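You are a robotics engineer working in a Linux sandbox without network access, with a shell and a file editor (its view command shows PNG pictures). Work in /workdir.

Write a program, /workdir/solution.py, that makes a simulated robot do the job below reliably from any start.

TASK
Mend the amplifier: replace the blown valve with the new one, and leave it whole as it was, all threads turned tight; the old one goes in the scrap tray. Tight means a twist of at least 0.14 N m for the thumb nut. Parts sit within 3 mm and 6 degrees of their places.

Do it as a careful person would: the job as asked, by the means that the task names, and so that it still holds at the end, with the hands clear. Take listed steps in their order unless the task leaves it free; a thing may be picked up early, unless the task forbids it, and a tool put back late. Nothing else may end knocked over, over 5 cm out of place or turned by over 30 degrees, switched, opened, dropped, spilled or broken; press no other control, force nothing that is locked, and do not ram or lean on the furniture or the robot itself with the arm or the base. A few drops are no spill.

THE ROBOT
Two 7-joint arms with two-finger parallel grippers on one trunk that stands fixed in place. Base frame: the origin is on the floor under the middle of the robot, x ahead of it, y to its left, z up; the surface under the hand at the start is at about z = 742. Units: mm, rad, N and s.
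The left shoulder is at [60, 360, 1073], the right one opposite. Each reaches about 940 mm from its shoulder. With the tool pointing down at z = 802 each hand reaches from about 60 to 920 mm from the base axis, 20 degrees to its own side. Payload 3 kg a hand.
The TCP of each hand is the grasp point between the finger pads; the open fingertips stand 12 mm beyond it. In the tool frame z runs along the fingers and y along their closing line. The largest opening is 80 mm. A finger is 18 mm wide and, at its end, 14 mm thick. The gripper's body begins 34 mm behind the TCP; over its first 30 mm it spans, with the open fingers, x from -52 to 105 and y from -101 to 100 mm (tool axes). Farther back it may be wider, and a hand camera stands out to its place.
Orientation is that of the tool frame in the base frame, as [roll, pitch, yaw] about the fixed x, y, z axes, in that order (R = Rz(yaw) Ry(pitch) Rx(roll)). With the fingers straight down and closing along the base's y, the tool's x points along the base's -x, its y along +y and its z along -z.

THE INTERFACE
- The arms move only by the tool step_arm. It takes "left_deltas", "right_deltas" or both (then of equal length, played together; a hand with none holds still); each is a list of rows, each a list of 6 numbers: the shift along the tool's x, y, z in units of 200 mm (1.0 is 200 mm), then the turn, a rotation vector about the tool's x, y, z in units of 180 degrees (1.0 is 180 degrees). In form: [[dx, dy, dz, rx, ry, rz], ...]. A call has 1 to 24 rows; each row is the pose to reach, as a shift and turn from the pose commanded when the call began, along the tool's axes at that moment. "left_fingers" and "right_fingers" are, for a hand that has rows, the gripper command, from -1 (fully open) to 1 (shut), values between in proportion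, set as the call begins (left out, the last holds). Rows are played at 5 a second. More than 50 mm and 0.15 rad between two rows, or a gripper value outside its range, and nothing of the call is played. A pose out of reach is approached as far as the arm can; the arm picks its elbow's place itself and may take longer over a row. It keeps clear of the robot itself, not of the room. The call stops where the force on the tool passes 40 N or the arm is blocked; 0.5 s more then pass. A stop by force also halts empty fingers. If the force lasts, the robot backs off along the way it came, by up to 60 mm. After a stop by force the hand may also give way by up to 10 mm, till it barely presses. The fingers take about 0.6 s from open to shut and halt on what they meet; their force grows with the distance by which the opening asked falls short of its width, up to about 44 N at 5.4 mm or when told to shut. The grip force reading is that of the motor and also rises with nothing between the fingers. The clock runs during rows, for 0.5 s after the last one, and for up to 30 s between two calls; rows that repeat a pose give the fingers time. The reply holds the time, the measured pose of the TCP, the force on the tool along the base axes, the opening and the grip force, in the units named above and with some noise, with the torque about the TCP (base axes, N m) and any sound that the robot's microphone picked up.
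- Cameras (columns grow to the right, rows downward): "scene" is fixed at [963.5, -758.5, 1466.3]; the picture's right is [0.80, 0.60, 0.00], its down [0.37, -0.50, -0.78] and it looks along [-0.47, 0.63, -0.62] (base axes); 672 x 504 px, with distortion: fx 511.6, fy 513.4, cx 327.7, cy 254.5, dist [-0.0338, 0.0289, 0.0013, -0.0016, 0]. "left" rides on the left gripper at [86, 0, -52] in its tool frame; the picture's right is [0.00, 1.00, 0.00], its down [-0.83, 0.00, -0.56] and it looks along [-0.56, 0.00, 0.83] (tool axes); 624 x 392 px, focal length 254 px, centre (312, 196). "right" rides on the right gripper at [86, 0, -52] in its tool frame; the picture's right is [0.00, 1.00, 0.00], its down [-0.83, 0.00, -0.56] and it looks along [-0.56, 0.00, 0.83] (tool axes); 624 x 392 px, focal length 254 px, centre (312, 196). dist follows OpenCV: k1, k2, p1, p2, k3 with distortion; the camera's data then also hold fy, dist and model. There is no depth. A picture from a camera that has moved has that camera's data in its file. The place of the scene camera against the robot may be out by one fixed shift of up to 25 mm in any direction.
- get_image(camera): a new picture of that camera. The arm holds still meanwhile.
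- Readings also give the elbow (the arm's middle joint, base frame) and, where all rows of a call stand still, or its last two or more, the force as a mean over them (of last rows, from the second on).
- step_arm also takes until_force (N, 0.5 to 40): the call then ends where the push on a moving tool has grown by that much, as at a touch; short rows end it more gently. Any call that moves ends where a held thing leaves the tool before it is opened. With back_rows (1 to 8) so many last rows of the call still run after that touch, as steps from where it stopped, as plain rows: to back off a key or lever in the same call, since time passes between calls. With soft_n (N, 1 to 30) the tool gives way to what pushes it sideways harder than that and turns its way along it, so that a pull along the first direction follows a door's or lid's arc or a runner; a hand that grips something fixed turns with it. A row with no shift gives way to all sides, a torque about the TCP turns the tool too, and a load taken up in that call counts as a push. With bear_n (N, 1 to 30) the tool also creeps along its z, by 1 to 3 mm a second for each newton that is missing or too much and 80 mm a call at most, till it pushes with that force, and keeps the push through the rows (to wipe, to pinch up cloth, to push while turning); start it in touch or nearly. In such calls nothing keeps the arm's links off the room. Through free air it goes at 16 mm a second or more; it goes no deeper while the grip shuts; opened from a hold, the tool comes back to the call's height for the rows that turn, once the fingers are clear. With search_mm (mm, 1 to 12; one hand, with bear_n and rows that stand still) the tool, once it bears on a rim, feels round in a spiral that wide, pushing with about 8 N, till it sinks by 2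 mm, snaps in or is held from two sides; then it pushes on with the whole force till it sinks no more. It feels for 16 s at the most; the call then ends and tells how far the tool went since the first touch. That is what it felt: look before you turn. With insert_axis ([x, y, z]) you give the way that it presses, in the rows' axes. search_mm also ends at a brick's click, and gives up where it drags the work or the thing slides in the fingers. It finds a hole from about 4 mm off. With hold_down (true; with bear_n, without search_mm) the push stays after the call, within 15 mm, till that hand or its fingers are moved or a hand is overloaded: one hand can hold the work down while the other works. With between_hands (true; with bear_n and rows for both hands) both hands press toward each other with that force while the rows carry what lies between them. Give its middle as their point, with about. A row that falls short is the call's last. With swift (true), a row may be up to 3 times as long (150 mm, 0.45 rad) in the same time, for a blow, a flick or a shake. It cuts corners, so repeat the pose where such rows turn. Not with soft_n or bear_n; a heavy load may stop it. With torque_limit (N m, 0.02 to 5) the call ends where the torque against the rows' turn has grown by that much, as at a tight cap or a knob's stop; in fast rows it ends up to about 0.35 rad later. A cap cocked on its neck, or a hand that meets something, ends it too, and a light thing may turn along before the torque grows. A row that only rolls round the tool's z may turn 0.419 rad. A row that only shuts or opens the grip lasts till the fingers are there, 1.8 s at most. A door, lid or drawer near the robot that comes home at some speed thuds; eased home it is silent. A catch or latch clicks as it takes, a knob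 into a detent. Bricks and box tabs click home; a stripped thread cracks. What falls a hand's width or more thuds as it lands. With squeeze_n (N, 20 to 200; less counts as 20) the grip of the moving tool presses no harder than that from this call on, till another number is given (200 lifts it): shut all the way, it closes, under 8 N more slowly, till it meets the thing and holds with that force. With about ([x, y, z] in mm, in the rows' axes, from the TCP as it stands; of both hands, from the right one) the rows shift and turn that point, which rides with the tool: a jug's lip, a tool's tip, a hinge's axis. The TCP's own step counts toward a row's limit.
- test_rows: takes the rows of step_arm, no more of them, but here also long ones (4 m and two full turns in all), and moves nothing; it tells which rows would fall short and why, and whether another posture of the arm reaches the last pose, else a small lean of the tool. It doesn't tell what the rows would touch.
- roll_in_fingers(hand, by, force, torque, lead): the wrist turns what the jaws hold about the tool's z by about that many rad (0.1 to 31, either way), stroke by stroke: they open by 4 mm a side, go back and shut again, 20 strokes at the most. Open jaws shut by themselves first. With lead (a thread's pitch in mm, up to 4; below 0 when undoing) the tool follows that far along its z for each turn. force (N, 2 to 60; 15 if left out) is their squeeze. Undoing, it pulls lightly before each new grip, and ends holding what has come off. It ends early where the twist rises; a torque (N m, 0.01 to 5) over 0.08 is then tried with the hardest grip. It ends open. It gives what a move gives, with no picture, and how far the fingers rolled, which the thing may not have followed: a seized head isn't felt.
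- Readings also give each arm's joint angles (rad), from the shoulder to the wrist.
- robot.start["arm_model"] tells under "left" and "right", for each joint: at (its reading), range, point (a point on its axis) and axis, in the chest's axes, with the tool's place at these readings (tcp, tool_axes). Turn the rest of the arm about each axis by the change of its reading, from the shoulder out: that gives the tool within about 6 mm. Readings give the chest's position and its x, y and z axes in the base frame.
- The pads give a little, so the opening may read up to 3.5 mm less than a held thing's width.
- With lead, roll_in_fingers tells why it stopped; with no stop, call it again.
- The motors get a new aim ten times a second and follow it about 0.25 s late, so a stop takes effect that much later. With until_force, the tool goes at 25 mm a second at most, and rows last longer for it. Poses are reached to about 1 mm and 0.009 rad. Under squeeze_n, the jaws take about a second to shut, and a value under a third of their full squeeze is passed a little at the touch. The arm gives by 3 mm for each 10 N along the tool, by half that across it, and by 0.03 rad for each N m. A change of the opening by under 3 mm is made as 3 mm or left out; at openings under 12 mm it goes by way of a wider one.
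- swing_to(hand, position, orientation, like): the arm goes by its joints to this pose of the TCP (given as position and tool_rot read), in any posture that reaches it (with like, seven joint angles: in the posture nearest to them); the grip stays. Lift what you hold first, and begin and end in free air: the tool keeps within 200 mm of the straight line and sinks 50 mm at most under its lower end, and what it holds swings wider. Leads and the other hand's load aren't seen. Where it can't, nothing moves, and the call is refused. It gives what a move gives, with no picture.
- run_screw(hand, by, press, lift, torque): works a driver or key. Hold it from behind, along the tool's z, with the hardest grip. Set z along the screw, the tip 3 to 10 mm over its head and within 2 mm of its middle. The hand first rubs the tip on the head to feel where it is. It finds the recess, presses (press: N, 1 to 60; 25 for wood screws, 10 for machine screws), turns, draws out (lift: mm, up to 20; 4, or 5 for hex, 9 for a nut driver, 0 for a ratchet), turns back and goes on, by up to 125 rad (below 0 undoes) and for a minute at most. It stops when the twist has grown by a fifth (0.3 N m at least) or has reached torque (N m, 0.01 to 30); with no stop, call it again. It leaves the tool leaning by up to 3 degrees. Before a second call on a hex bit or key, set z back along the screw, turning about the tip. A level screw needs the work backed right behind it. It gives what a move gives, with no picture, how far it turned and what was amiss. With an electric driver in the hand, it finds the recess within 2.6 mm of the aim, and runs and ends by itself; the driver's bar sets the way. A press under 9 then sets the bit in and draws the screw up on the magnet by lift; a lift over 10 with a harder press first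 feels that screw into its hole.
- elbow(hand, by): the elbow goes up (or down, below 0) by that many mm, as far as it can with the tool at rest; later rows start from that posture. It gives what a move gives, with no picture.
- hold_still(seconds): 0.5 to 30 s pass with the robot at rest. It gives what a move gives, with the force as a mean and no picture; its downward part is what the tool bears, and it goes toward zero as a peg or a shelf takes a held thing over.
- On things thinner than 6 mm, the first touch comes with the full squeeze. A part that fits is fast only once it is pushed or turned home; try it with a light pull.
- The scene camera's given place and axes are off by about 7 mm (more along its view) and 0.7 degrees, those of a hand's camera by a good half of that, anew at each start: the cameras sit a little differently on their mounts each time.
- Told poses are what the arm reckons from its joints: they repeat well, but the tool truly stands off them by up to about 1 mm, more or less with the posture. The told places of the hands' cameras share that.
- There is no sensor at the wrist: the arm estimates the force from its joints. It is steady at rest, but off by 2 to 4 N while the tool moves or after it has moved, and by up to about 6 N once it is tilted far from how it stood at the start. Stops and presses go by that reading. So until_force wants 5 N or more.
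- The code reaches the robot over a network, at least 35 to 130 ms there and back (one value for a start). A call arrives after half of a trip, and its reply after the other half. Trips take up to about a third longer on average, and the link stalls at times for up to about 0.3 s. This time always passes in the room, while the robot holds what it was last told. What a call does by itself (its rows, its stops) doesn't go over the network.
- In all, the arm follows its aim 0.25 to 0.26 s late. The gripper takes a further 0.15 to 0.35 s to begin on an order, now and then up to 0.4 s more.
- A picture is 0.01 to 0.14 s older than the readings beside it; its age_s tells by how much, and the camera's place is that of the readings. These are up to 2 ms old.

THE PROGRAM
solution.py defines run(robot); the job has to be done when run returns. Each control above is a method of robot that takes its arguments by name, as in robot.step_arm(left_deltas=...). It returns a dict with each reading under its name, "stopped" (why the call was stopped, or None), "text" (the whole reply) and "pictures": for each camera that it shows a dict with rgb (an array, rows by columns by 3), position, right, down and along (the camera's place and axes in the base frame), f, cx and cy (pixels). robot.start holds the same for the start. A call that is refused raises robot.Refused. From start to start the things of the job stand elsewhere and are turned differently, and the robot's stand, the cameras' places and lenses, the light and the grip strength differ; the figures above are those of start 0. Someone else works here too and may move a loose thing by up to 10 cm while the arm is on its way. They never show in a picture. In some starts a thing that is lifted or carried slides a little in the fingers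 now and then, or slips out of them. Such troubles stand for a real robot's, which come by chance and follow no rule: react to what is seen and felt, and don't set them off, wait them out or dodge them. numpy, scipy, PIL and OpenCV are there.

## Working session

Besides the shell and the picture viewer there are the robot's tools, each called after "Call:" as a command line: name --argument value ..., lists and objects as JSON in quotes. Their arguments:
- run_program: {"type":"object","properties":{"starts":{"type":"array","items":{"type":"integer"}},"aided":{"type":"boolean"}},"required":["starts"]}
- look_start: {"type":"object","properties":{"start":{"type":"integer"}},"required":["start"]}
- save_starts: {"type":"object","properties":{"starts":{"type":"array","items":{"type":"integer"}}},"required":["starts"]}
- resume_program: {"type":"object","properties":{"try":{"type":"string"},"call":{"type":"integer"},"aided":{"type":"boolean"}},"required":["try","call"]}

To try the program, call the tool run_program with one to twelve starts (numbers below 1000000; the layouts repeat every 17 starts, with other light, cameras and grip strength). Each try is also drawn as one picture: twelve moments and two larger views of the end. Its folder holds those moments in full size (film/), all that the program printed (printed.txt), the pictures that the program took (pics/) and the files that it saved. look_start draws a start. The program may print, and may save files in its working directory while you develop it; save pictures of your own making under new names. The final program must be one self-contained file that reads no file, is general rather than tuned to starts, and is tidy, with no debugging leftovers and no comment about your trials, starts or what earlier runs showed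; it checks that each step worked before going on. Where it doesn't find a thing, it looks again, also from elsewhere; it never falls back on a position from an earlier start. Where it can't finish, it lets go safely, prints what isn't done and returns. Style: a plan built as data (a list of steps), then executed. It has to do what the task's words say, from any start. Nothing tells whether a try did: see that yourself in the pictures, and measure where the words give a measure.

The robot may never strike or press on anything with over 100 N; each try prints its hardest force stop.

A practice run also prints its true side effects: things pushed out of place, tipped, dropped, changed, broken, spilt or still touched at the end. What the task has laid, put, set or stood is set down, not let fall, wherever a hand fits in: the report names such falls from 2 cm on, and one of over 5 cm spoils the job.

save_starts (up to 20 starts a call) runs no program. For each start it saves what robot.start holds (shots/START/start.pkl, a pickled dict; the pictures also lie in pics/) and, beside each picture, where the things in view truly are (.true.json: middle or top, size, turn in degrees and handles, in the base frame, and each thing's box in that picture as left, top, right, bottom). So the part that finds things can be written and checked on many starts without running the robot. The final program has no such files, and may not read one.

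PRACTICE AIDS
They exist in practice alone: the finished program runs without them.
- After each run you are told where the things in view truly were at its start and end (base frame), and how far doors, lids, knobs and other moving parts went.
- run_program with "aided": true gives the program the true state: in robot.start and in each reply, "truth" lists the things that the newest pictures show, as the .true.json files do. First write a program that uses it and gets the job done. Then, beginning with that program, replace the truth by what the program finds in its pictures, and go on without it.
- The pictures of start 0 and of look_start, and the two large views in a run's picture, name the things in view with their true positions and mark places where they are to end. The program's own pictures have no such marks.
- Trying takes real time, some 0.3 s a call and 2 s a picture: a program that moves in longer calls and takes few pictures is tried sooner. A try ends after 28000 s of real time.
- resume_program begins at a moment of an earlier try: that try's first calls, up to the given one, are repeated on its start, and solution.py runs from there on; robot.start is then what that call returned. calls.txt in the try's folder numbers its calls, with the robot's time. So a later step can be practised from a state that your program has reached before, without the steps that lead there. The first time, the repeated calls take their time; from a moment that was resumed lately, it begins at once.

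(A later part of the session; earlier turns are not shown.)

```bash
cd /workdir && cat src/f_job.py
```

```text
# ---------------------------------------------------------------------------------------------------- the job

NEAR, FAR = 0, 1
ALL_TURNS = THREAD / PITCH * math.tau
NUT_TRIES = [(0, 0), (0, 0), (2, 0), (-2, 0), (0, 2), (0, -2)]
SOCKET_TRIES = [(0, 0), (2.5, 0), (-2.5, 0), (0, 2), (0, -2), (5, 0), (-5, 0)]
CAGE_TRIES = sorted(itertools.product((0, 1.5, -1.5, 3, -3), (0, 1.5, -1.5), (0, 0.02, -0.02)),
                    key=lambda shift: math.hypot(shift[0], abs(shift[1]) + POST * abs(shift[2])))[:21]


class Job(Workplace):
    """The steps of the repair. Each of them can be taken again after a trouble."""

    def __init__(self, robot):
        super().__init__(robot)
        self.cage, self.tray = Part(CAGE, FITTED, CAGE_BLOCKS), Part(TRAY)
        self.old, self.new = Part(OLD_VALVE, FITTED, VALVE_BLOCKS), Part(NEW_VALVE, LOST, VALVE_BLOCKS)
        self.nuts = self.landmarks = None
        self.cage_home = None  # the hand's first pose on the cage, in the amplifier's frame
        self.key_error = 0.0

    # -- the bench and the amplifier

    def survey(self):
        views = []
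        for arm, spots in ((self.right, [(400, -400), (400, -600)]), (self.left, [(380, 470), (450, 100), (640, 130)])):
            for x, y in spots:
                arm.move(np.array([x, y, 1100.0]), down(0.0), 45.0)
                view = arm.look()
                arm.gain = arm.gain * view.balance()
                views.append(View(view.data, arm.fix, arm.gain))
        self.amp = find_amp(views[-1]) or self.search_amp(self.left)
        self.bench = Bench(views, self.amp.blocks(AMP_BLOCKS)[0])
        ends = [self.amp(X * side * POST) for side in (1, -1)]
        self.arm = min((self.left, self.right), key=lambda arm: max(norm((end - arm.shoulder) * FLAT) for end in ends))
        posts = sorted((X * POST, -X * POST), key=lambda post: norm(self.amp(post) - self.arm.shoulder))
        self.nuts = [Nut(post) for post in posts]
        self.parts = [self.cage, self.tray, self.old, self.new, *self.nuts]
        for part in (self.tray, self.new):
            found = [(place, score) for view in views[:2] for place, score in self.sightings(view, part.kind)
                     if score > 0.6 and self.bench.mat.depth(place.point) > -30]
            if found:
                part.state, part.place = RESTING, best(found)[0]

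    def search_amp(self, arm):
        for x, y in ((670, 100), (640, 280), (640, -80), (500, 100)):
            arm.travel(np.array([x, y * arm.side, 1060.0]), down(0.0))
            amp = find_amp(arm.look())
            if amp:
                return amp
        raise Trouble("I cannot find the amplifier")

    def look_at_amp(self):
        """A picture from above the socket with the camera at the front."""
        arm, axes = self.use(self.arm), down(self.amp.yaw + math.pi / 2)
        arm.travel(arm.drawn_in(self.amp(Z * CLEAR), axes), axes)
        return arm.look()

    def measure_amp(self):
        """Measure the amplifier's place and that of the hand's camera together."""
        arm = self.arm
        arm.open(80)
        first = self.look_at_amp()
        self.amp = find_amp(first) or self.search_amp(arm)
        sightings = []
        for aside in (0.0, -0.7, 0.7):
            axes = down(self.amp.yaw + math.pi / 2 + aside)
            arm.move(arm.drawn_in(self.amp(Z * 940) + axes[:, 0] * 35, axes), axes)
            view = arm.look()
            sightings.append((view.data, amp_sightings(view, self.amp)))
        if sum(len(pairs) for _, pairs in sightings) < 22:
            raise Trouble("I cannot make out the cage")
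        self.amp, fix, misfit = fit_amp(sightings, self.amp, arm.fix)
        if misfit > 1.5:
            raise Trouble("the pictures of the amplifier do not agree")
        arm.fix = fix
        self.landmarks = Landmarks(self.look_at_amp(), self.amp)
        before = self.landmarks.follow(View(first.data, fix, arm.gain), self.amp)
        if before is None or norm(before.point - self.amp.point) > 2.5:
            raise Trouble("the amplifier moved while I measured it")

    def track_amp(self):
        """Find out where the amplifier stands now: it creeps while it is worked on, and somebody may move it."""
        for _ in range(4):
            view = self.look_at_amp()
            amp = self.landmarks.follow(view, self.amp)
            near = amp is not None and norm(amp.point - self.amp.point) < 4
            self.amp = amp or find_amp(view) or self.search_amp(self.arm)
            if near:
                return view
        raise Trouble("I have lost sight of the amplifier")

    # -- the thumb nuts

    def thread(self, nut):
        """The thread of the nut's post, with the nut at the height that its turns so far give it."""
        return Thread(self.arm, self.amp(nut.post + Z * (NUT_TOP + THREAD * min(nut.turns / ALL_TURNS, 1))))

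    def gate(self, nut):
        """The point before its post by which a nut comes and goes, so that it is not carried over the amplifier."""
        return self.amp(nut.post + [0, -100, NUT_CLEAR])

    def nut_on_post(self, nut):
        """Track the amplifier. Gives the top of the nut if it shows upright on its post."""
        view = self.track_amp()
        top, score = fit_nut(view, self.thread(nut).top, 12)
        return top if score > 0.85 and top.tilt == UPRIGHT else None

    def reach_nut(self, nut, way):
        """Bring the open fingers round the nut on its post, ready for a stroke."""
        arm = self.arm
        arm.open(34)
        seen, thread = self.nut_on_post(nut), self.thread(nut)
        arm.travel(*thread.pose(-way * thread.half, 25))
        arm.settle(arm.point)
        if arm.feel(-Z * 25):
            raise Trouble("the fingers met something beside the thumb nut")
        if not seen and not arm.shut(NUT_WIDTH, GENTLE):
            nut.state, nut.place, nut.turns = LOST, Place(thread.top), ALL_TURNS
            raise Trouble("the thumb nut is not on its post")
        return thread

    def unscrew_nut(self, index):
        nut = self.nuts[index]
        if nut.state != FITTED:
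            return
        thread = self.reach_nut(nut, 1)
        while nut.turns < 2 * ALL_TURNS:
            thread.shut(HARDEST if nut.turns < math.pi else GENTLE)
            nut.turns += thread.stroke(1)
            if nut.turns > 0.65 * ALL_TURNS and thread.is_free():
                self.arm.hold(nut, nut_grip(thread.lean))
                nut.turns = ALL_TURNS
                return
            thread.go_back(1)
        raise Trouble("the thumb nut does not come off")

    def suits_nut(self, nut):
        wanted = nut_grip(self.thread(nut).lean)
        return lambda arm, grip: arm is self.arm and norm(grip.axis - wanted.axis) < 0.01

    def take_nut(self, nut):
        """Take up a loose nut, from the bench or, if it has fallen back there, from its post."""
        top = self.nut_on_post(nut) if nut.state == LOST else None
        if top:
            thread = self.thread(nut)
            thread.top = thread.top if top.apart(thread.top) < 5 else top.point
            self.grasp(self.arm, nut, *thread.pose(0.0), nut_grip(thread.lean))
            self.arm.shift(Z * 4)
            return
        for _ in range(4):
            views = self.find(nut)
            self.pick(nut, nut_holds(nut.place, self.thread(nut).lean), views, self.suits_nut(nut))
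            if self.holder():
                return
        raise OutOfReach("I cannot draw the thumb nut into the open")

    def at_post(self, nut):
        return self.arm.held is nut and Place(self.amp(nut.post)).apart(self.arm.point) < 20

    def park_nut(self, index):
        nut = self.nuts[index]
        if nut.state == RESTING:
            return
        if not self.holder():
            self.take_nut(nut)
        if self.at_post(nut):
            self.arm.shift(Z * 5)
            self.arm.move(self.gate(nut), pace=25.0)
        self.put_aside(NUT_CLEAR)

    def park_nut_if_in_reach(self, index):
        try:
            self.park_nut(index)
        except OutOfReach as trouble:
            print(f"The fallen thumb nut has to wait till the amplifier is open: {trouble}.")

    def start_nut(self, index):
        """Set the nut on its post and turn it till a light pull no longer lifts it."""
        arm, nut = self.arm, self.nuts[index]
        self.track_amp()
        self.fetch(nut, lambda: self.take_nut(nut), self.suits_nut(nut))
        for x, y in NUT_TRIES:
            thread = self.thread(nut)
            thread.top = thread.top + [x, y, 0]
            point, axes = thread.pose(thread.half, 8)
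            arm.travel(level(point, NUT_CLEAR) if self.at_post(nut) else self.gate(nut), axes, NUT_CLEAR)
            arm.settle(point, pace=20.0)
            above = arm.lower(point[2] - 8)
            if abs(above) < 5:
                thread.top = thread.top + Z * (above - 1.2)
                turned = thread.stroke(-1)
                if not thread.is_free():
                    nut.turns = ALL_TURNS - turned
                    arm.release(FITTED, 12)
                    arm.rise(arm.point[2] + 25)
                    return
            arm.rise(NUT_CLEAR)
        self.park_nut(index)
        raise Trouble("the thumb nut does not take the thread")

    def tighten_nut(self, index):
        """Run the nut down. It is tight when it has stood the twist three times running, with the hardest grip."""
        nut, firm = self.nuts[index], 0
        if nut.state != FITTED:
            self.start_nut(index)
        thread = self.reach_nut(nut, -1)
        while nut.turns > 2 * thread.half:
            thread.shut(GENTLE)
            nut.turns -= thread.stroke(-1)
            thread.go_back(-1)
        for _ in range(15):
            thread.shut(HARDEST)
            firm = firm + 1 if thread.sweep(-1, torque_limit=TIGHT) else 0
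            thread.stroke(-1)
            thread.go_back(-1)
            if firm == 3:
                nut.turns = 0.0
                self.arm.rise(self.arm.point[2] + 25)
                return
        raise Trouble("the thumb nut does not get tight")

    # -- the cage

    def cage_in_hand(self):
        view, (point, _) = self.arm.look(), self.arm.measured()
        return fit_held_cage(view, Place(point + Z * (CAGE_HEIGHT / 2 - end_grip(CAGE).middle[2]), self.arm.yaw()))

    def suits_cage(self, arm, grip):
        return arm is self.arm and not grip.crosswise() and arm.points_down()

    def along_strap(self):
        """The better of the two yaws of the hand that have its camera over the cage's strap."""
        return max((self.amp.yaw, self.amp.yaw + math.pi), key=lambda yaw: self.arm.roll_room(self.amp.point, yaw))

    def stands_on_amp(self):
        view = self.track_amp()
        return self.cage.state == FITTED or find_dots(view, Place(self.amp(Z * CAGE_TOP), self.amp.yaw), 16)[1] > 0.6

    def take_cage(self):
        arm, grip = self.arm, end_grip(CAGE)
        if self.cage.state == RESTING or not self.stands_on_amp():
            views = self.find(self.cage)
            self.pick(self.cage, rod_holds(CAGE, self.cage.place), views, self.suits_cage)
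            return
        point, yaw = self.amp(Z * (CAGE_TOP - CAGE_HEIGHT / 2 + grip.middle[2])), self.along_strap()
        self.grasp(arm, self.cage, point, down(yaw), grip)
        if self.cage_home is None:
            above, _ = self.cage_in_hand()
            self.cage_home = Place(self.amp.local(arm.measured()[0] + Z * above), yaw - self.amp.yaw)
        arm.rise(point[2] + 15, 4.0)
        arm.rise(CLEAR)

    def park_cage(self):
        if not self.holder():
            self.take_cage()
        self.put_aside()

    def refit_cage(self):
        """Bring the cage back to the very pose that it was taken from, allowing for how it now lies in the fingers."""
        arm = self.arm
        self.track_amp()
        self.fetch(self.cage, self.take_cage, self.suits_cage)
        home = Place(self.amp(self.cage_home.point), self.amp.yaw + self.cage_home.yaw)
        arm.travel(arm.drawn_in(level(home.point, CLEAR), down(home.yaw)), down(home.yaw))
        slid, turned = self.cage_in_hand()
        arm.settle(arm.drawn_in(home(Z * (90 - slid)), arm.axes, 1.0), down(home.yaw - turned), 10.0)
        for up in (60, 18):
            if arm.feel(arm.drawn_in(home(Z * (up - slid)), arm.axes, 1.0) - arm.point):
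                raise Trouble("the cage caught on the valve")
        for along, across, more in CAGE_TRIES:
            arm.settle(home([along, across, 16 - slid]), down(home.yaw - turned + more), 8.0)
            arm.lower(home.point[2] - slid)
            slid, turned = self.cage_in_hand()
            if arm.measured()[0][2] + slid < home.point[2] + 2.5:
                arm.release(FITTED, 20)
                arm.rise(arm.point[2] + 40)
                return
            arm.shift(Z * 6)
        raise Trouble("the cage's strap does not go over the posts")

    # -- the valves

    def take_valve(self, valve, suits):
        """Pull a valve from the socket, or take it up from wherever it stands or lies."""
        arm, grip, views = self.arm, end_grip(valve.kind), None
        if valve.state == FITTED:
            self.track_amp()
            point = self.amp(Z * (SEATED + VALVE_LENGTH / 2 + grip.middle[2]))
            self.grasp(arm, valve, point, down(self.amp.yaw + math.pi / 2), grip)
            arm.rise(point[2] + 30, 3.0)
            arm.move(self.amp([0, -95, point[2] + 60]), pace=25.0)
            return
        if valve.state == LOST and valve.place and self.amp.apart(valve.place.point) < 40:
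            views = self.examine(valve, self.amp, [1.5, 7, 13], arm, valve.kind._replace(stances=[(UPRIGHT, 0)]))
        views = views or self.find(valve)
        self.pick(valve, rod_holds(valve.kind, valve.place), views, suits)

    def find_tray(self, arm=None):
        views = self.find(self.tray, arm)
        self.tray.state = RESTING
        return views

    def is_scrapped(self):
        """Look whether the blown valve, which no hand holds, lies in the scrap tray."""
        self.old.state = LOST
        views, tray = self.find_tray(), self.tray.place
        if np.median([view.shows("on_red", grid(tray.point, (52, 34), 3.0, tray.yaw)).mean() for view in views]) > 0.12:
            self.old.state, self.old.place = RESTING, Place(tray.point + 7 * Z, tray.yaw, LYING)
        return self.old.state == RESTING

    def scrap_valve(self):
        def suits(_, grip):
            return grip.passable()

        if self.old.state in (RESTING, LOST) and self.is_scrapped():
            return
        self.fetch(self.old, lambda: self.take_valve(self.old, suits), suits)
        arm = self.right
        self.bring_to(arm, crosswise=True)
        self.find_tray(arm)
        tray = self.tray.place
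        floor = level(tray.point, self.bench.height(grid(tray.point, 30, 30, tray.yaw)).max() + 3)

        def room(spot):
            point, axes = rest_pose(OLD_VALVE, arm.grip, spot)
            return min(arm.roll_room(point, spot.yaw), 0.5) + 0.3 * self.is_clear(arm.outline(point, axes), 10)

        self.set_down(arm, max((Place(floor, tray.yaw + more) for more in (0, math.pi)), key=room))
        if not self.is_scrapped():
            raise Trouble("the blown valve does not lie in the scrap tray")

    def stripe_in(self, view):
        """The stripe of the valve in the amplifier's hand, with its roll from the camera's side; or None."""
        point, axes = self.arm.measured()
        stripe = Stripe(view, point + axes[:, 2] * (self.arm.grip.middle[2] + VALVE_LENGTH / 2), -axes[:, 2])
        stripe.roll = bearing(stripe.direction @ axes)
        return stripe if stripe.score > 0.45 else None

    def find_stripe(self):
        """Look for the stripe with the holding hand's camera, and else with the other's while the valve is rolled."""
        arm, other = self.arm, self.partner(self.arm)
        stripe = self.stripe_in(arm.look())
        if stripe:
            return stripe
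        self.come_to_meeting(arm, arm.grip)
        other.open(80)
        self.come_to_meeting(other, end_grip(NEW_VALVE, -1), back=70.0)
        other.shift(60 * other.axes[:, 2], 20.0)
        for roll in (2.1, -2.1, 1.05, -1.05, 0.0):
            arm.move(*self.meeting_pose(arm, arm.grip, roll))
            arm.rest()
            stripe = self.stripe_in(other.look())
            if stripe:
                other.shift(-60 * other.axes[:, 2], 20.0)
                return stripe
        raise Trouble("I cannot find the stripe on the new valve")

    def key_valve(self):
        """Take the valve afresh, with the other hand's help, till it sits right and its stripe faces the camera."""
        arm = self.arm
        for _ in range(3):
            stripe = self.find_stripe()
            if abs(stripe.along) > 5:
                arm.grip = arm.grip._replace(middle=arm.grip.middle - Z * stripe.along)
            if abs(stripe.roll) < 0.45 and abs(arm.grip.middle[2] - end_grip(NEW_VALVE).middle[2]) < 5:
                return
            self.hand_over(giver_roll=-stripe.roll / 2)
            self.hand_over(taker_roll=stripe.roll / 2)
        raise Trouble("I cannot turn the new valve to its key")

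    def plug_valve(self):
        arm = self.arm
        stripe = self.stripe_in(self.track_amp())
        if stripe is None:
            raise Trouble("I cannot find the stripe on the new valve")
        axes = down(self.amp.yaw + math.pi / 2 + stripe.roll - self.key_error)
        point = self.amp(Z * (SEATED + VALVE_LENGTH / 2 + arm.grip.middle[2])) - axes @ (stripe.offset @ arm.axes)
        inward = -heading(arm.azimuth(point))
        for x, y in SOCKET_TRIES:
            arm.settle(point + axes @ [x, y, 0] + Z * 24, axes)
            arm.feel(-Z * 30, [7.0])
            arm.feel(inward * 3 - Z * 30, [22.0])
            if arm.heard("snap"):
                arm.settle(level(point, arm.measured()[0][2]))
                arm.release(FITTED)
                return
            arm.shift(Z * 12)
        raise Trouble("the new valve does not go into the socket")

    def straighten_valve(self):
        """The socket lets the valve lean. Nudge it upright from four sides, without a grip that could drag it along."""
        arm, grip = self.arm, end_grip(NEW_VALVE)
        point = self.amp(Z * (SEATED + VALVE_LENGTH / 2 + grip.middle[2]))
        arm.open(grip.width + SPARE)
        for yaw in (self.along_strap(), self.amp.yaw + math.pi / 2):
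            arm.settle(point, down(yaw))
            arm.open(grip.width + 1.5)
            arm.open(grip.width + SPARE)
        arm.rise(point[2] + 40)

    def fit_valve(self):
        def suits(arm, grip):
            return grip.passable() and (arm is self.arm) == (grip.end() > 0)

        self.fetch(self.new, lambda: self.take_valve(self.new, suits), suits)
        self.bring_to(self.arm, crosswise=False)
        self.key_valve()
        self.plug_valve()
        self.straighten_valve()
        stripe = Stripe(self.arm.look(), self.amp(Z * SEATED), Z)
        off_key = wrap(bearing(stripe.direction) - self.amp.yaw + math.pi / 2)
        if stripe.score > 0.45 and (abs(off_key) > 0.08 or stripe.along > 6):
            self.key_error += np.clip(off_key / 2, -0.07, 0.07)
            raise Trouble("the new valve does not sit true in the socket")

    # -- getting clear

    def back_off(self):
        for arm in sorted((self.left, self.right), key=lambda arm: bool(arm.held)):
            arm.back_off()

    def clear_hands(self):
        if self.holder():
            self.put_aside()
        for arm in (self.left, self.right):
            arm.withdraw()


Step = namedtuple("Step", "name action arguments", defaults=[()])
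PLAN = [
    Step("look over the bench", Job.survey),
    Step("measure the amplifier", Job.measure_amp),
    Step("unscrew the far thumb nut", Job.unscrew_nut, [FAR]),
    Step("put the far thumb nut aside", Job.park_nut_if_in_reach, [FAR]),
    Step("unscrew the near thumb nut", Job.unscrew_nut, [NEAR]),
    Step("put the near thumb nut aside", Job.park_nut_if_in_reach, [NEAR]),
    Step("put the cage aside", Job.park_cage),
    Step("lay the blown valve in the scrap tray", Job.scrap_valve),
    Step("gather the far thumb nut, if it fell", Job.park_nut, [FAR]),
    Step("gather the near thumb nut, if it fell", Job.park_nut, [NEAR]),
    Step("fit the new valve", Job.fit_valve),
    Step("put the cage back", Job.refit_cage),
    Step("start the near thumb nut", Job.start_nut, [NEAR]),
    Step("screw the near thumb nut tight", Job.tighten_nut, [NEAR]),
    Step("start the far thumb nut", Job.start_nut, [FAR]),
    Step("screw the far thumb nut tight", Job.tighten_nut, [FAR]),
    Step("take the hands clear", Job.clear_hands),
]
ATTEMPTS = 6


def carry_out(step, job, refused):
    """Take a step, and after a trouble take it again. Gives whether it worked."""
    for attempt in range(ATTEMPTS):
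        try:
            if attempt:
                job.back_off()
            step.action(job, *step.arguments)
            return True
        except (Trouble, refused, ValueError, cv2.error) as trouble:
            print(f"Trouble while I tried to {step.name}: {trouble}.")
    return False


def run(robot):
    job = Job(robot)
    for done, step in enumerate(PLAN):
        if not carry_out(step, job, robot.Refused):
            for last in (Step("get clear", Job.back_off), Step("let go", Job.clear_hands)):
                carry_out(last, job, robot.Refused)
            print("Stopped. Not done: " + "; ".join(left.name for left in PLAN[done:]) + ".")
            return
    print("The amplifier is mended.")
```

```bash
cd /workdir && cat src/e_work.py
```

```text
# ---------------------------------------------------------------------------------------------------- loose parts

class Part:
    """A loose thing. place is where its middle was last seen, left or lost; fitted, its blocks on the amplifier."""

    def __init__(self, kind, state=LOST, fitted=()):
        self.kind, self.state, self.fitted = kind, state, fitted
        self.place = None

    def block(self):
        half = half_sizes(self.kind, self.place.tilt)
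        return Block(self.place(Z * half[2]), self.place.yaw, half[:2])


class Nut(Part):
    """The thumb nut of one post; turns is how far it is from tight."""

    def __init__(self, post):
        super().__init__(NUT, FITTED, [(post + Z * NUT_TOP, NUT.half[:2])])
        self.post, self.turns = post, 0.0


# A way to get at a part: with a grip and so much opening to spare, or with the shut fingers, to draw it by a shift.
Hold = namedtuple("Hold", "cost arm point axes grip spare shift", defaults=[None] * 3)


class Workplace:
    """What is known of the bench, and the ways to find, take, hand over and put down any loose part on it."""

    def __init__(self, robot):
        self.left, self.right = Arm(robot, "left"), Arm(robot, "right")
        self.arm = None  # the arm that works at the amplifier
        self.bench = self.amp = None
        self.parts = []
        self.bad_holds, self.bad_spots = [], []

    def partner(self, arm):
        return self.right if arm is self.left else self.left

    def holder(self):
        return next((arm for arm in (self.left, self.right) if arm.held), None)

    def use(self, arm):
        """Make room for arm, and have it point down."""
        self.partner(arm).withdraw()
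        if not arm.points_down():
            arm.move(*self.meeting_pose(arm, end_grip(NEW_VALVE)))
            arm.move(level(MEETING + Y * arm.side * 100, 1080), down(0.0))
        elif arm.elbow_aside() > 1.2:
            arm.withdraw()
        return arm

    # -- room

    def blocks(self):
        """All that is known to stand on the bench, the amplifier's chassis first."""
        fitted = [block for part in self.parts if part.state == FITTED for block in part.fitted]
        return self.amp.blocks(AMP_BLOCKS + fitted) + [part.block() for part in self.parts if part.state == RESTING]

    def floor(self, points, margin=0.0):
        """The height of the bench, or of what stands on it. With a margin, the overhanging controls count too."""
        blocks = self.blocks() + self.amp.blocks(CONTROLS if margin else [])
        tops = [np.where(block.depth(points) > -margin, block.point[2], 0) for block in blocks]
        return np.max(tops + [self.bench.height(points)], 0)

    def is_clear(self, points, margin):
        return np.all((points[..., 2] > self.floor(points, margin)) & self.bench.before_leaflets(points))

    def doubts(self, points, views):
        """How many of the points the views do not show to be in free air."""
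        return np.sum(~self.bench.empty(points, views) & (self.floor(points) == self.bench.height(points)))

    # -- finding a part

    def arm_for(self, point):
        return min((self.left, self.right), key=lambda arm: norm(point - arm.shoulder) - 80 * (arm is self.arm))

    def view_of(self, point, aside, heights, arm=None):
        """A picture of point from the first of these heights at which the hand has room."""
        arm = self.use(arm or self.arm_for(point))
        axes = down(arm.azimuth(point) + aside)
        for z in (z for z in heights if z > point[2] + 60):
            stand = level(point + axes[:, 0] * (0.6 * (z + 52 - point[2]) - 86), z)
            stand = arm.drawn_in(np.maximum(stand, [280, -800, 0]), axes)
            if self.is_clear(np.r_[arm.outline(stand, axes), stand + fingertips(40) @ axes.T] - 20 * Z, 20):
                break
        arm.travel(stand, axes)
        return arm.look()

    def sightings(self, view, kind):
        """Places in a view where such a part may be, with their scores."""
        view, cell, blocks, controls = copy.deepcopy(view), 3.0, self.blocks(), self.amp.blocks(CONTROLS)
        look_alikes = {"steel": blocks + controls, "brass": blocks[1:], "burnt": []}
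        for look_alike in look_alikes.get(kind.material, blocks[1:] + controls):
            view.blank(kind.material, look_alike.corners(4))
        height = half_sizes(kind, kind.stances[0][0])[2]
        points = grid(level(view.point + view.axes[:, 2] * 250, MAT + height), 480, cell)
        seen = view.shows(kind.material, points) * self.bench.before_leaflets(points)
        seen *= (points[..., 0] > 270) & (np.abs(points[..., 1]) < 830)
        found = []
        for peak in peaks(seen.astype(np.float32), min(kind.room * 0.6, 40) / cell, 8):
            ray = np.array([view.slide(points[peak], z) for z in np.arange(NUT_TOP + height, TABLE, -2)])
            point = ray[np.argmax(ray[:, 2] <= self.floor(ray) + height)]
            found.append(fit_part([view], kind, point, self.floor(point)))
        return [(place, score) for place, score in found if score > 0.45]

    def guesses(self, part, arm):
        """Where a lost part may be: round its last place, and then on any spot that was bare at first."""
        last = level((part.place or self.bench.mat).point, TABLE)
        views = [self.view_of(last, aside, [1080], arm) for aside in (0.0, -1.2, 1.2)]
        found = [(place, score + 0.25 * self.bench.was_bare(place))
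                 for view in views for place, score in self.sightings(view, part.kind)]
        yield from (place for place, _ in sorted(found, key=lambda fit: -fit[1])[:6])
        further = np.array([[x, y, TABLE] for x in (430, 680) for y in range(-600, 601, 300)])
        for point in further[np.argsort(norm(further - last))]:
            found = self.sightings(self.view_of(point, 0.0, [1080], arm), part.kind)
            yield from (place for place, score in found if score > 0.6 and self.bench.was_bare(place))

    def examine(self, part, guess, raised, arm=None, kind=None):
        """Look at a place from three sides. If the part is there, note how it rests and give the views."""
        kind, floor = kind or part.kind, self.floor(guess.point)
        top = level(guess.point, floor + 2 * half_sizes(kind, guess.tilt)[2])
        views = [self.view_of(top, aside, [880, 930, CLEAR, 1060], arm) for aside in (-1.2, 0.0, 1.2)]
        place, score = fit_loose(views, kind, top, floor, raised)
        if score < (0.8 if kind is NUT and not self.bench.was_bare(place) else 0.7):
            return None
        if kind is CAGE and place.tilt == UPRIGHT:  # of its two like ends, keep to the one that was known
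            place = Place(place.point, part.place.yaw + wrap(2 * (place.yaw - part.place.yaw)) / 2)
        elif kind not in (NUT, CAGE) and place.tilt == LYING:
            place = self.bench.lay(place)
        elif kind is NUT and place.tilt != LYING:  # so that some of the holds run along the amplifier's sides
            place = Place(place.point, self.amp.yaw, place.tilt)
        part.place = place
        return views

    def find(self, part, arm=None):
        """Find a part, where it was left or else anywhere on the bench. Gives close views of it."""
        left_there, part.state, tried = part.state == RESTING, LOST, []
        views = self.examine(part, part.place, [0], arm) if left_there else None
        guesses = self.guesses(part, arm)
        while not views:
            guess = next((guess for guess in guesses if all(guess.apart(point) > 15 for point in tried)), None)
            if guess is None:
                raise OutOfReach(f"I cannot find the {part.kind.name}")
            tried.append(guess.point)
            views = self.examine(part, guess, [0] if self.bench.was_bare(guess) else [0, 4, 8, 14, 22], arm)
        return views

    # -- taking a part

    def arms_for(self, point, axes, tips, views):
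        """The arms that can take a pose without meeting anything known, each with what speaks against it."""
        yaw = bearing(axes[:, 1]) - math.pi / 2
        cost = sum(8 * math.exp(-norm(point - bad.point) / 20 - norm(axes - bad.axes).max()) for bad in self.bad_holds)
        for arm in (self.left, self.right):
            outline = np.r_[tips, arm.outline(point, axes)]
            if (arm.reaches(point, axes) and arm.roll_room(point, yaw) > 0.1
                    and self.is_clear(np.r_[outline, outline - 25 * axes[:, 2]], 2)):
                strain = norm(point - arm.shoulder) / 400 + 0.3 * abs(wrap(yaw - arm.azimuth(point)))
                yield arm, cost + strain + 0.5 * self.doubts(outline[len(tips):], views + self.bench.views)

    def failures(self, place, gripping):
        """How many grips, or how many drags, have come to nothing at this place."""
        return sum(bool(bad.grip) == gripping and place.apart(bad.point) < 25 for bad in self.bad_holds)

    def grips(self, part, holds, views, suits, spare=SPARE, short=0):
        """The holds for which the fingers have room, if need be a little higher up. A leaning hand may stop short."""
        place = part.place
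        support = place.point[2] - half_sizes(part.kind, place.tilt)[2]
        for point, axes, width, cost in holds:
            point = point - short * unit(axes[:, 2] * FLAT)
            tips = point + fingertips(span(width) + spare) @ axes.T
            lift = max(0.0, (np.maximum(self.floor(tips, 2), support) + 1.5 - tips[:, 2]).max())
            if lift > min(place.point[2] - support + 1, 12):
                continue
            point, tips = point + Z * lift, tips + Z * lift
            grip = Grip((place.point - point) @ axes, place.axis() @ axes, width)
            cost += 0.3 * lift + short + (SPARE - spare) / 2 + 10 * self.failures(place, True)
            for arm, more in self.arms_for(point, axes, tips, views):
                more += 4 * math.sqrt(max(self.doubts(tips - back * axes[:, 2], views) for back in (5, 12, 19)))
                yield Hold(cost + more + 8 * (not suits(arm, grip)), arm, point, axes, grip, spare)

    def drags(self, place, views, least):
        """The ways to draw a nut from its place towards open, level ground. They cost at least so much."""
        support = place.point[2] - half_sizes(NUT, place.tilt)[2]
        for way in map(heading, np.radians(range(0, 360, 15))):
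            ground = grid(level(place.point + DRAG * way, support + 5), 20, 5.0, bearing(way))
            step = self.floor(ground, 2) - support
            if np.any(step < -12):
                continue
            crowded = np.sum((step > 1) | ~self.bench.before_leaflets(ground)) + self.doubts(ground, views)
            for point, axes, cost in nut_presses(place, way):
                tips = point + fingertips(0) @ axes.T
                for arm, more in self.arms_for(point, axes, tips, views):
                    if self.is_clear(np.r_[tips, arm.outline(point, axes)] + DRAG * way, 2):
                        more += crowded / 4 + self.doubts(tips + 10 * Z, views)
                        yield Hold(least + cost + more, arm, point, axes, shift=DRAG * way)

    def pick(self, part, holds, views, suits):
        """Take the part up by the hold that suits best. A nut that lies badly for that is drawn aside instead."""
        holds = list(holds)
        rated = list(self.grips(part, holds, views, suits))
        worth_a_drag = 24 + 6 * part.place.tilt + 10 * self.failures(part.place, False)
        if part.kind is NUT and all(hold.cost > 16 for hold in rated):
            for spare, short in CRAMPED:
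                rated += self.grips(part, holds, views, suits, spare, short)
        if part.kind is NUT and all(hold.cost > worth_a_drag for hold in rated):
            rated += self.drags(part.place, views, worth_a_drag)
        rated.sort(key=lambda hold: hold.cost)
        hold = next((hold for hold in rated[:40] if self.use(hold.arm).can_take(hold.point, hold.axes)), None)
        if hold is None:
            raise OutOfReach(f"the hand has no room beside the {part.kind.name}")
        self.bad_holds.append(hold)
        if hold.grip:
            self.grasp(hold.arm, part, hold.point, hold.axes, hold.grip, hold.spare)
            self.bad_holds.pop()
        else:
            self.drag(hold.arm, part, hold.point, hold.axes, hold.shift)
        hold.arm.rise(hold.point[2] + 30, 6.0)

    def approach(self, arm, part, point, axes):
        """Come down by feel, at last along the fingers."""
        near = point - 25 * axes[:, 2]
        arm.travel(arm.drawn_in(level(near, max(near[2] + 20, TALLEST + 20)), axes, 1.0), axes)
        if not arm.feel(near - arm.point):
            arm.settle(near)
            arm.feel(25 * axes[:, 2])
        if norm(arm.measured()[0] - point) > 5:
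            raise Trouble(f"the fingers met something on their way to the {part.kind.name}")

    def grasp(self, arm, part, point, axes, grip, spare=SPARE):
        arm.open(span(grip.width) + spare)
        self.approach(arm, part, point, axes)
        arm.take(part, grip)

    def drag(self, arm, part, point, axes, shift):
        arm.shut(0, GENTLE)
        self.approach(arm, part, point + 6 * Z, axes)
        arm.lower(point[2])
        arm.shift(-Z * 2.5)
        arm.feel(shift, [20.0])
        part.state, part.place = RESTING, Place(part.place.point + 0.6 * shift)

    def fetch(self, part, take_up, suits):
        """Get the part into a grip that suits. Where it lies badly for that, move it to a spot with more room first."""
        for tried in range(8):
            if not self.holder():
                take_up()
            if suits(self.holder(), self.holder().grip):
                return
            self.put_aside(nearer=60.0 if tried else 0.0)
        raise Trouble(f"I cannot get a good grip on the {part.kind.name}")

    # -- putting a part down

    def has_room(self, arm, spot, doubts):
        """Whether the hand and the part have room where the part rests on spot, but for so many doubtful points."""
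        kind, grip = arm.held.kind, arm.grip
        point, axes = rest_pose(kind, grip, spot)
        place = grip.place(point, axes)
        x, y, z = half_sizes(kind, place.tilt)
        outline = np.r_[arm.outline(point, axes), point + (fingertips(span(grip.width) + SPARE) - 5 * Z) @ axes.T,
                        place(list(itertools.product((-x - 8, x + 8), (-y - 8, 0, y + 8), [z / 2])))]
        return (arm.roll_room(point, spot.yaw) > 0.25 and arm.reaches(point, axes, 25) and self.is_clear(outline, 10)
                and self.doubts(outline, self.bench.views) <= doubts)

    def parking(self, arm, near):
        """A bare spot for what arm holds, near this place and away from the other parts; its yaw is the hand's."""
        kind, points, amplifier = arm.held.kind, self.bench.points[::3, ::3], self.amp.blocks(AMP_BLOCKS + CONTROLS)
        even, bare = (room[::3, ::3] - kind.room for room in self.bench.room())
        bare = np.min([bare] + [-block.depth(points) - kind.room for block in amplifier], 0)
        cost = near.apart(points) + 8 * np.maximum(15 - even, 0) + 4 * np.maximum(40 - bare, 0)
        slack = max(kind.room - CAGE.room, 0)  # a valve is slender, and has_room checks its very outline
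        usable = (even >= -slack) & (bare >= 12 - slack) & arm.covers(points)
        usable &= (points[..., 0] > 300) & (points[..., 0] < LEAFLETS - 30)
        cost += 1000 * (kind in (NUT, CAGE)) * ~self.arm.covers(points)
        for spot in self.bad_spots:
            usable &= spot.apart(points) > 2 * kind.room
        for other in self.parts:
            if other.state == RESTING:
                gap, kinds = other.place.apart(points) - kind.room - other.kind.room, (kind, other.kind)
                wanted = 230 if CAGE in kinds and NUT not in kinds else 50  # the cage stands in the hand's way
                usable &= gap > 20
                cost += 3 * np.maximum(wanted - gap, 0) + 10 * np.maximum(wanted / 2 - gap, 0)
        asides = [0, 30, 60, 90, 120, 150] if kind in (NUT, CAGE) else [90]  # a valve is left with both ends free
        points = points[usable][np.argsort(cost[usable])]
        for doubts, point, aside, side in itertools.product((0, 3, 10), points, asides, (-1, 1)):
            spot = Place(level(point, self.bench.height(point)), arm.azimuth(point) + side * math.radians(aside))
            if self.has_room(arm, spot, doubts):
                return spot
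        raise Trouble(f"I see no bare spot for the {kind.name}")

    def set_down(self, arm, spot, high=CLEAR):
        point, axes = rest_pose(arm.held.kind, arm.grip, spot)
        arm.travel(point + Z * 32, axes, high)
        if arm.lower(point[2]) > 9:
            self.bad_spots.append(spot)
            raise Trouble(f"the {arm.held.kind.name} met something before it was down")
        arm.release(RESTING)
        arm.rise(point[2] + 60)

    def put_aside(self, high=CLEAR, nearer=0.0):
        """Put what is held on a bare spot nearby, or so much nearer to the robot: the cage standing, a valve lying."""
        arm = self.holder()
        if arm.held.kind is not NUT and arm.grip.crosswise() == (arm.held.kind is CAGE):
            arm = self.hand_over(not arm.grip.crosswise())
        self.set_down(self.use(arm), self.parking(arm, Place(arm.point - X * nearer)), high)

    # -- handing a part over

    def meeting_pose(self, arm, grip, roll=0.0, back=0.0):
        """The pose that has the part at the meeting place, its free end towards the other arm; or back mm short."""
        if grip.crosswise():
            axes = down(-arm.side * math.pi / 2)
        else:
            axes = np.array([-X, -Z * arm.side, -Y * arm.side]).T @ turn(Z * roll)
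        return MEETING - axes @ (grip.middle + Z * back), axes

    def come_to_meeting(self, arm, grip, roll=0.0, back=0.0):
        point, axes = self.meeting_pose(arm, grip, roll, back)
        aside = level(MEETING + Y * arm.side * 220, max(point[2], 1060))
        straight = self.meeting_pose(arm, end_grip(NEW_VALVE))[1]
        if arm.points_down() and not (grip.crosswise() and norm((arm.point - point) * FLAT) < 10):
            arm.travel(aside, axes if grip.crosswise() else down(0.0))
            arm.move(aside, axes if grip.crosswise() else straight)
        elif grip.crosswise() and not arm.points_down():
            for turned in (straight, down(0.0), axes):
                arm.move(aside, turned)
        if grip.crosswise():
            arm.move(level(point, aside[2]))
        arm.settle(point, axes, 40.0)

    def hand_over(self, crosswise=False, giver_roll=0.0, taker_roll=0.0):
        """The other hand takes the free end of the valve or of the cage. Gives that arm."""
        giver = self.holder()
        part, taker = giver.held, self.partner(giver)
        grip = end_grip(part.kind, -giver.grip.end(), crosswise)
        self.come_to_meeting(giver, giver.grip, giver_roll)
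        taker.open(min(grip.width + 24, 62))
        self.come_to_meeting(taker, grip, taker_roll, 70.0)
        giver.rest()
        if taker.feel(70 * taker.axes[:, 2]):
            raise Trouble(f"the fingers met the {part.kind.name} on their way round it")
        taker.take(part, grip)
        giver.release(HELD, 18)
        giver.shift(-70 * giver.axes[:, 2], 20.0)
        return taker

    def bring_to(self, arm, crosswise):
        """Hand the valve over till arm has it this way. Both hands have room only if one of them holds it end on."""
        while not (arm.held and arm.grip.crosswise() == crosswise):
            self.hand_over(crosswise and not arm.held and not self.holder().grip.crosswise())
```

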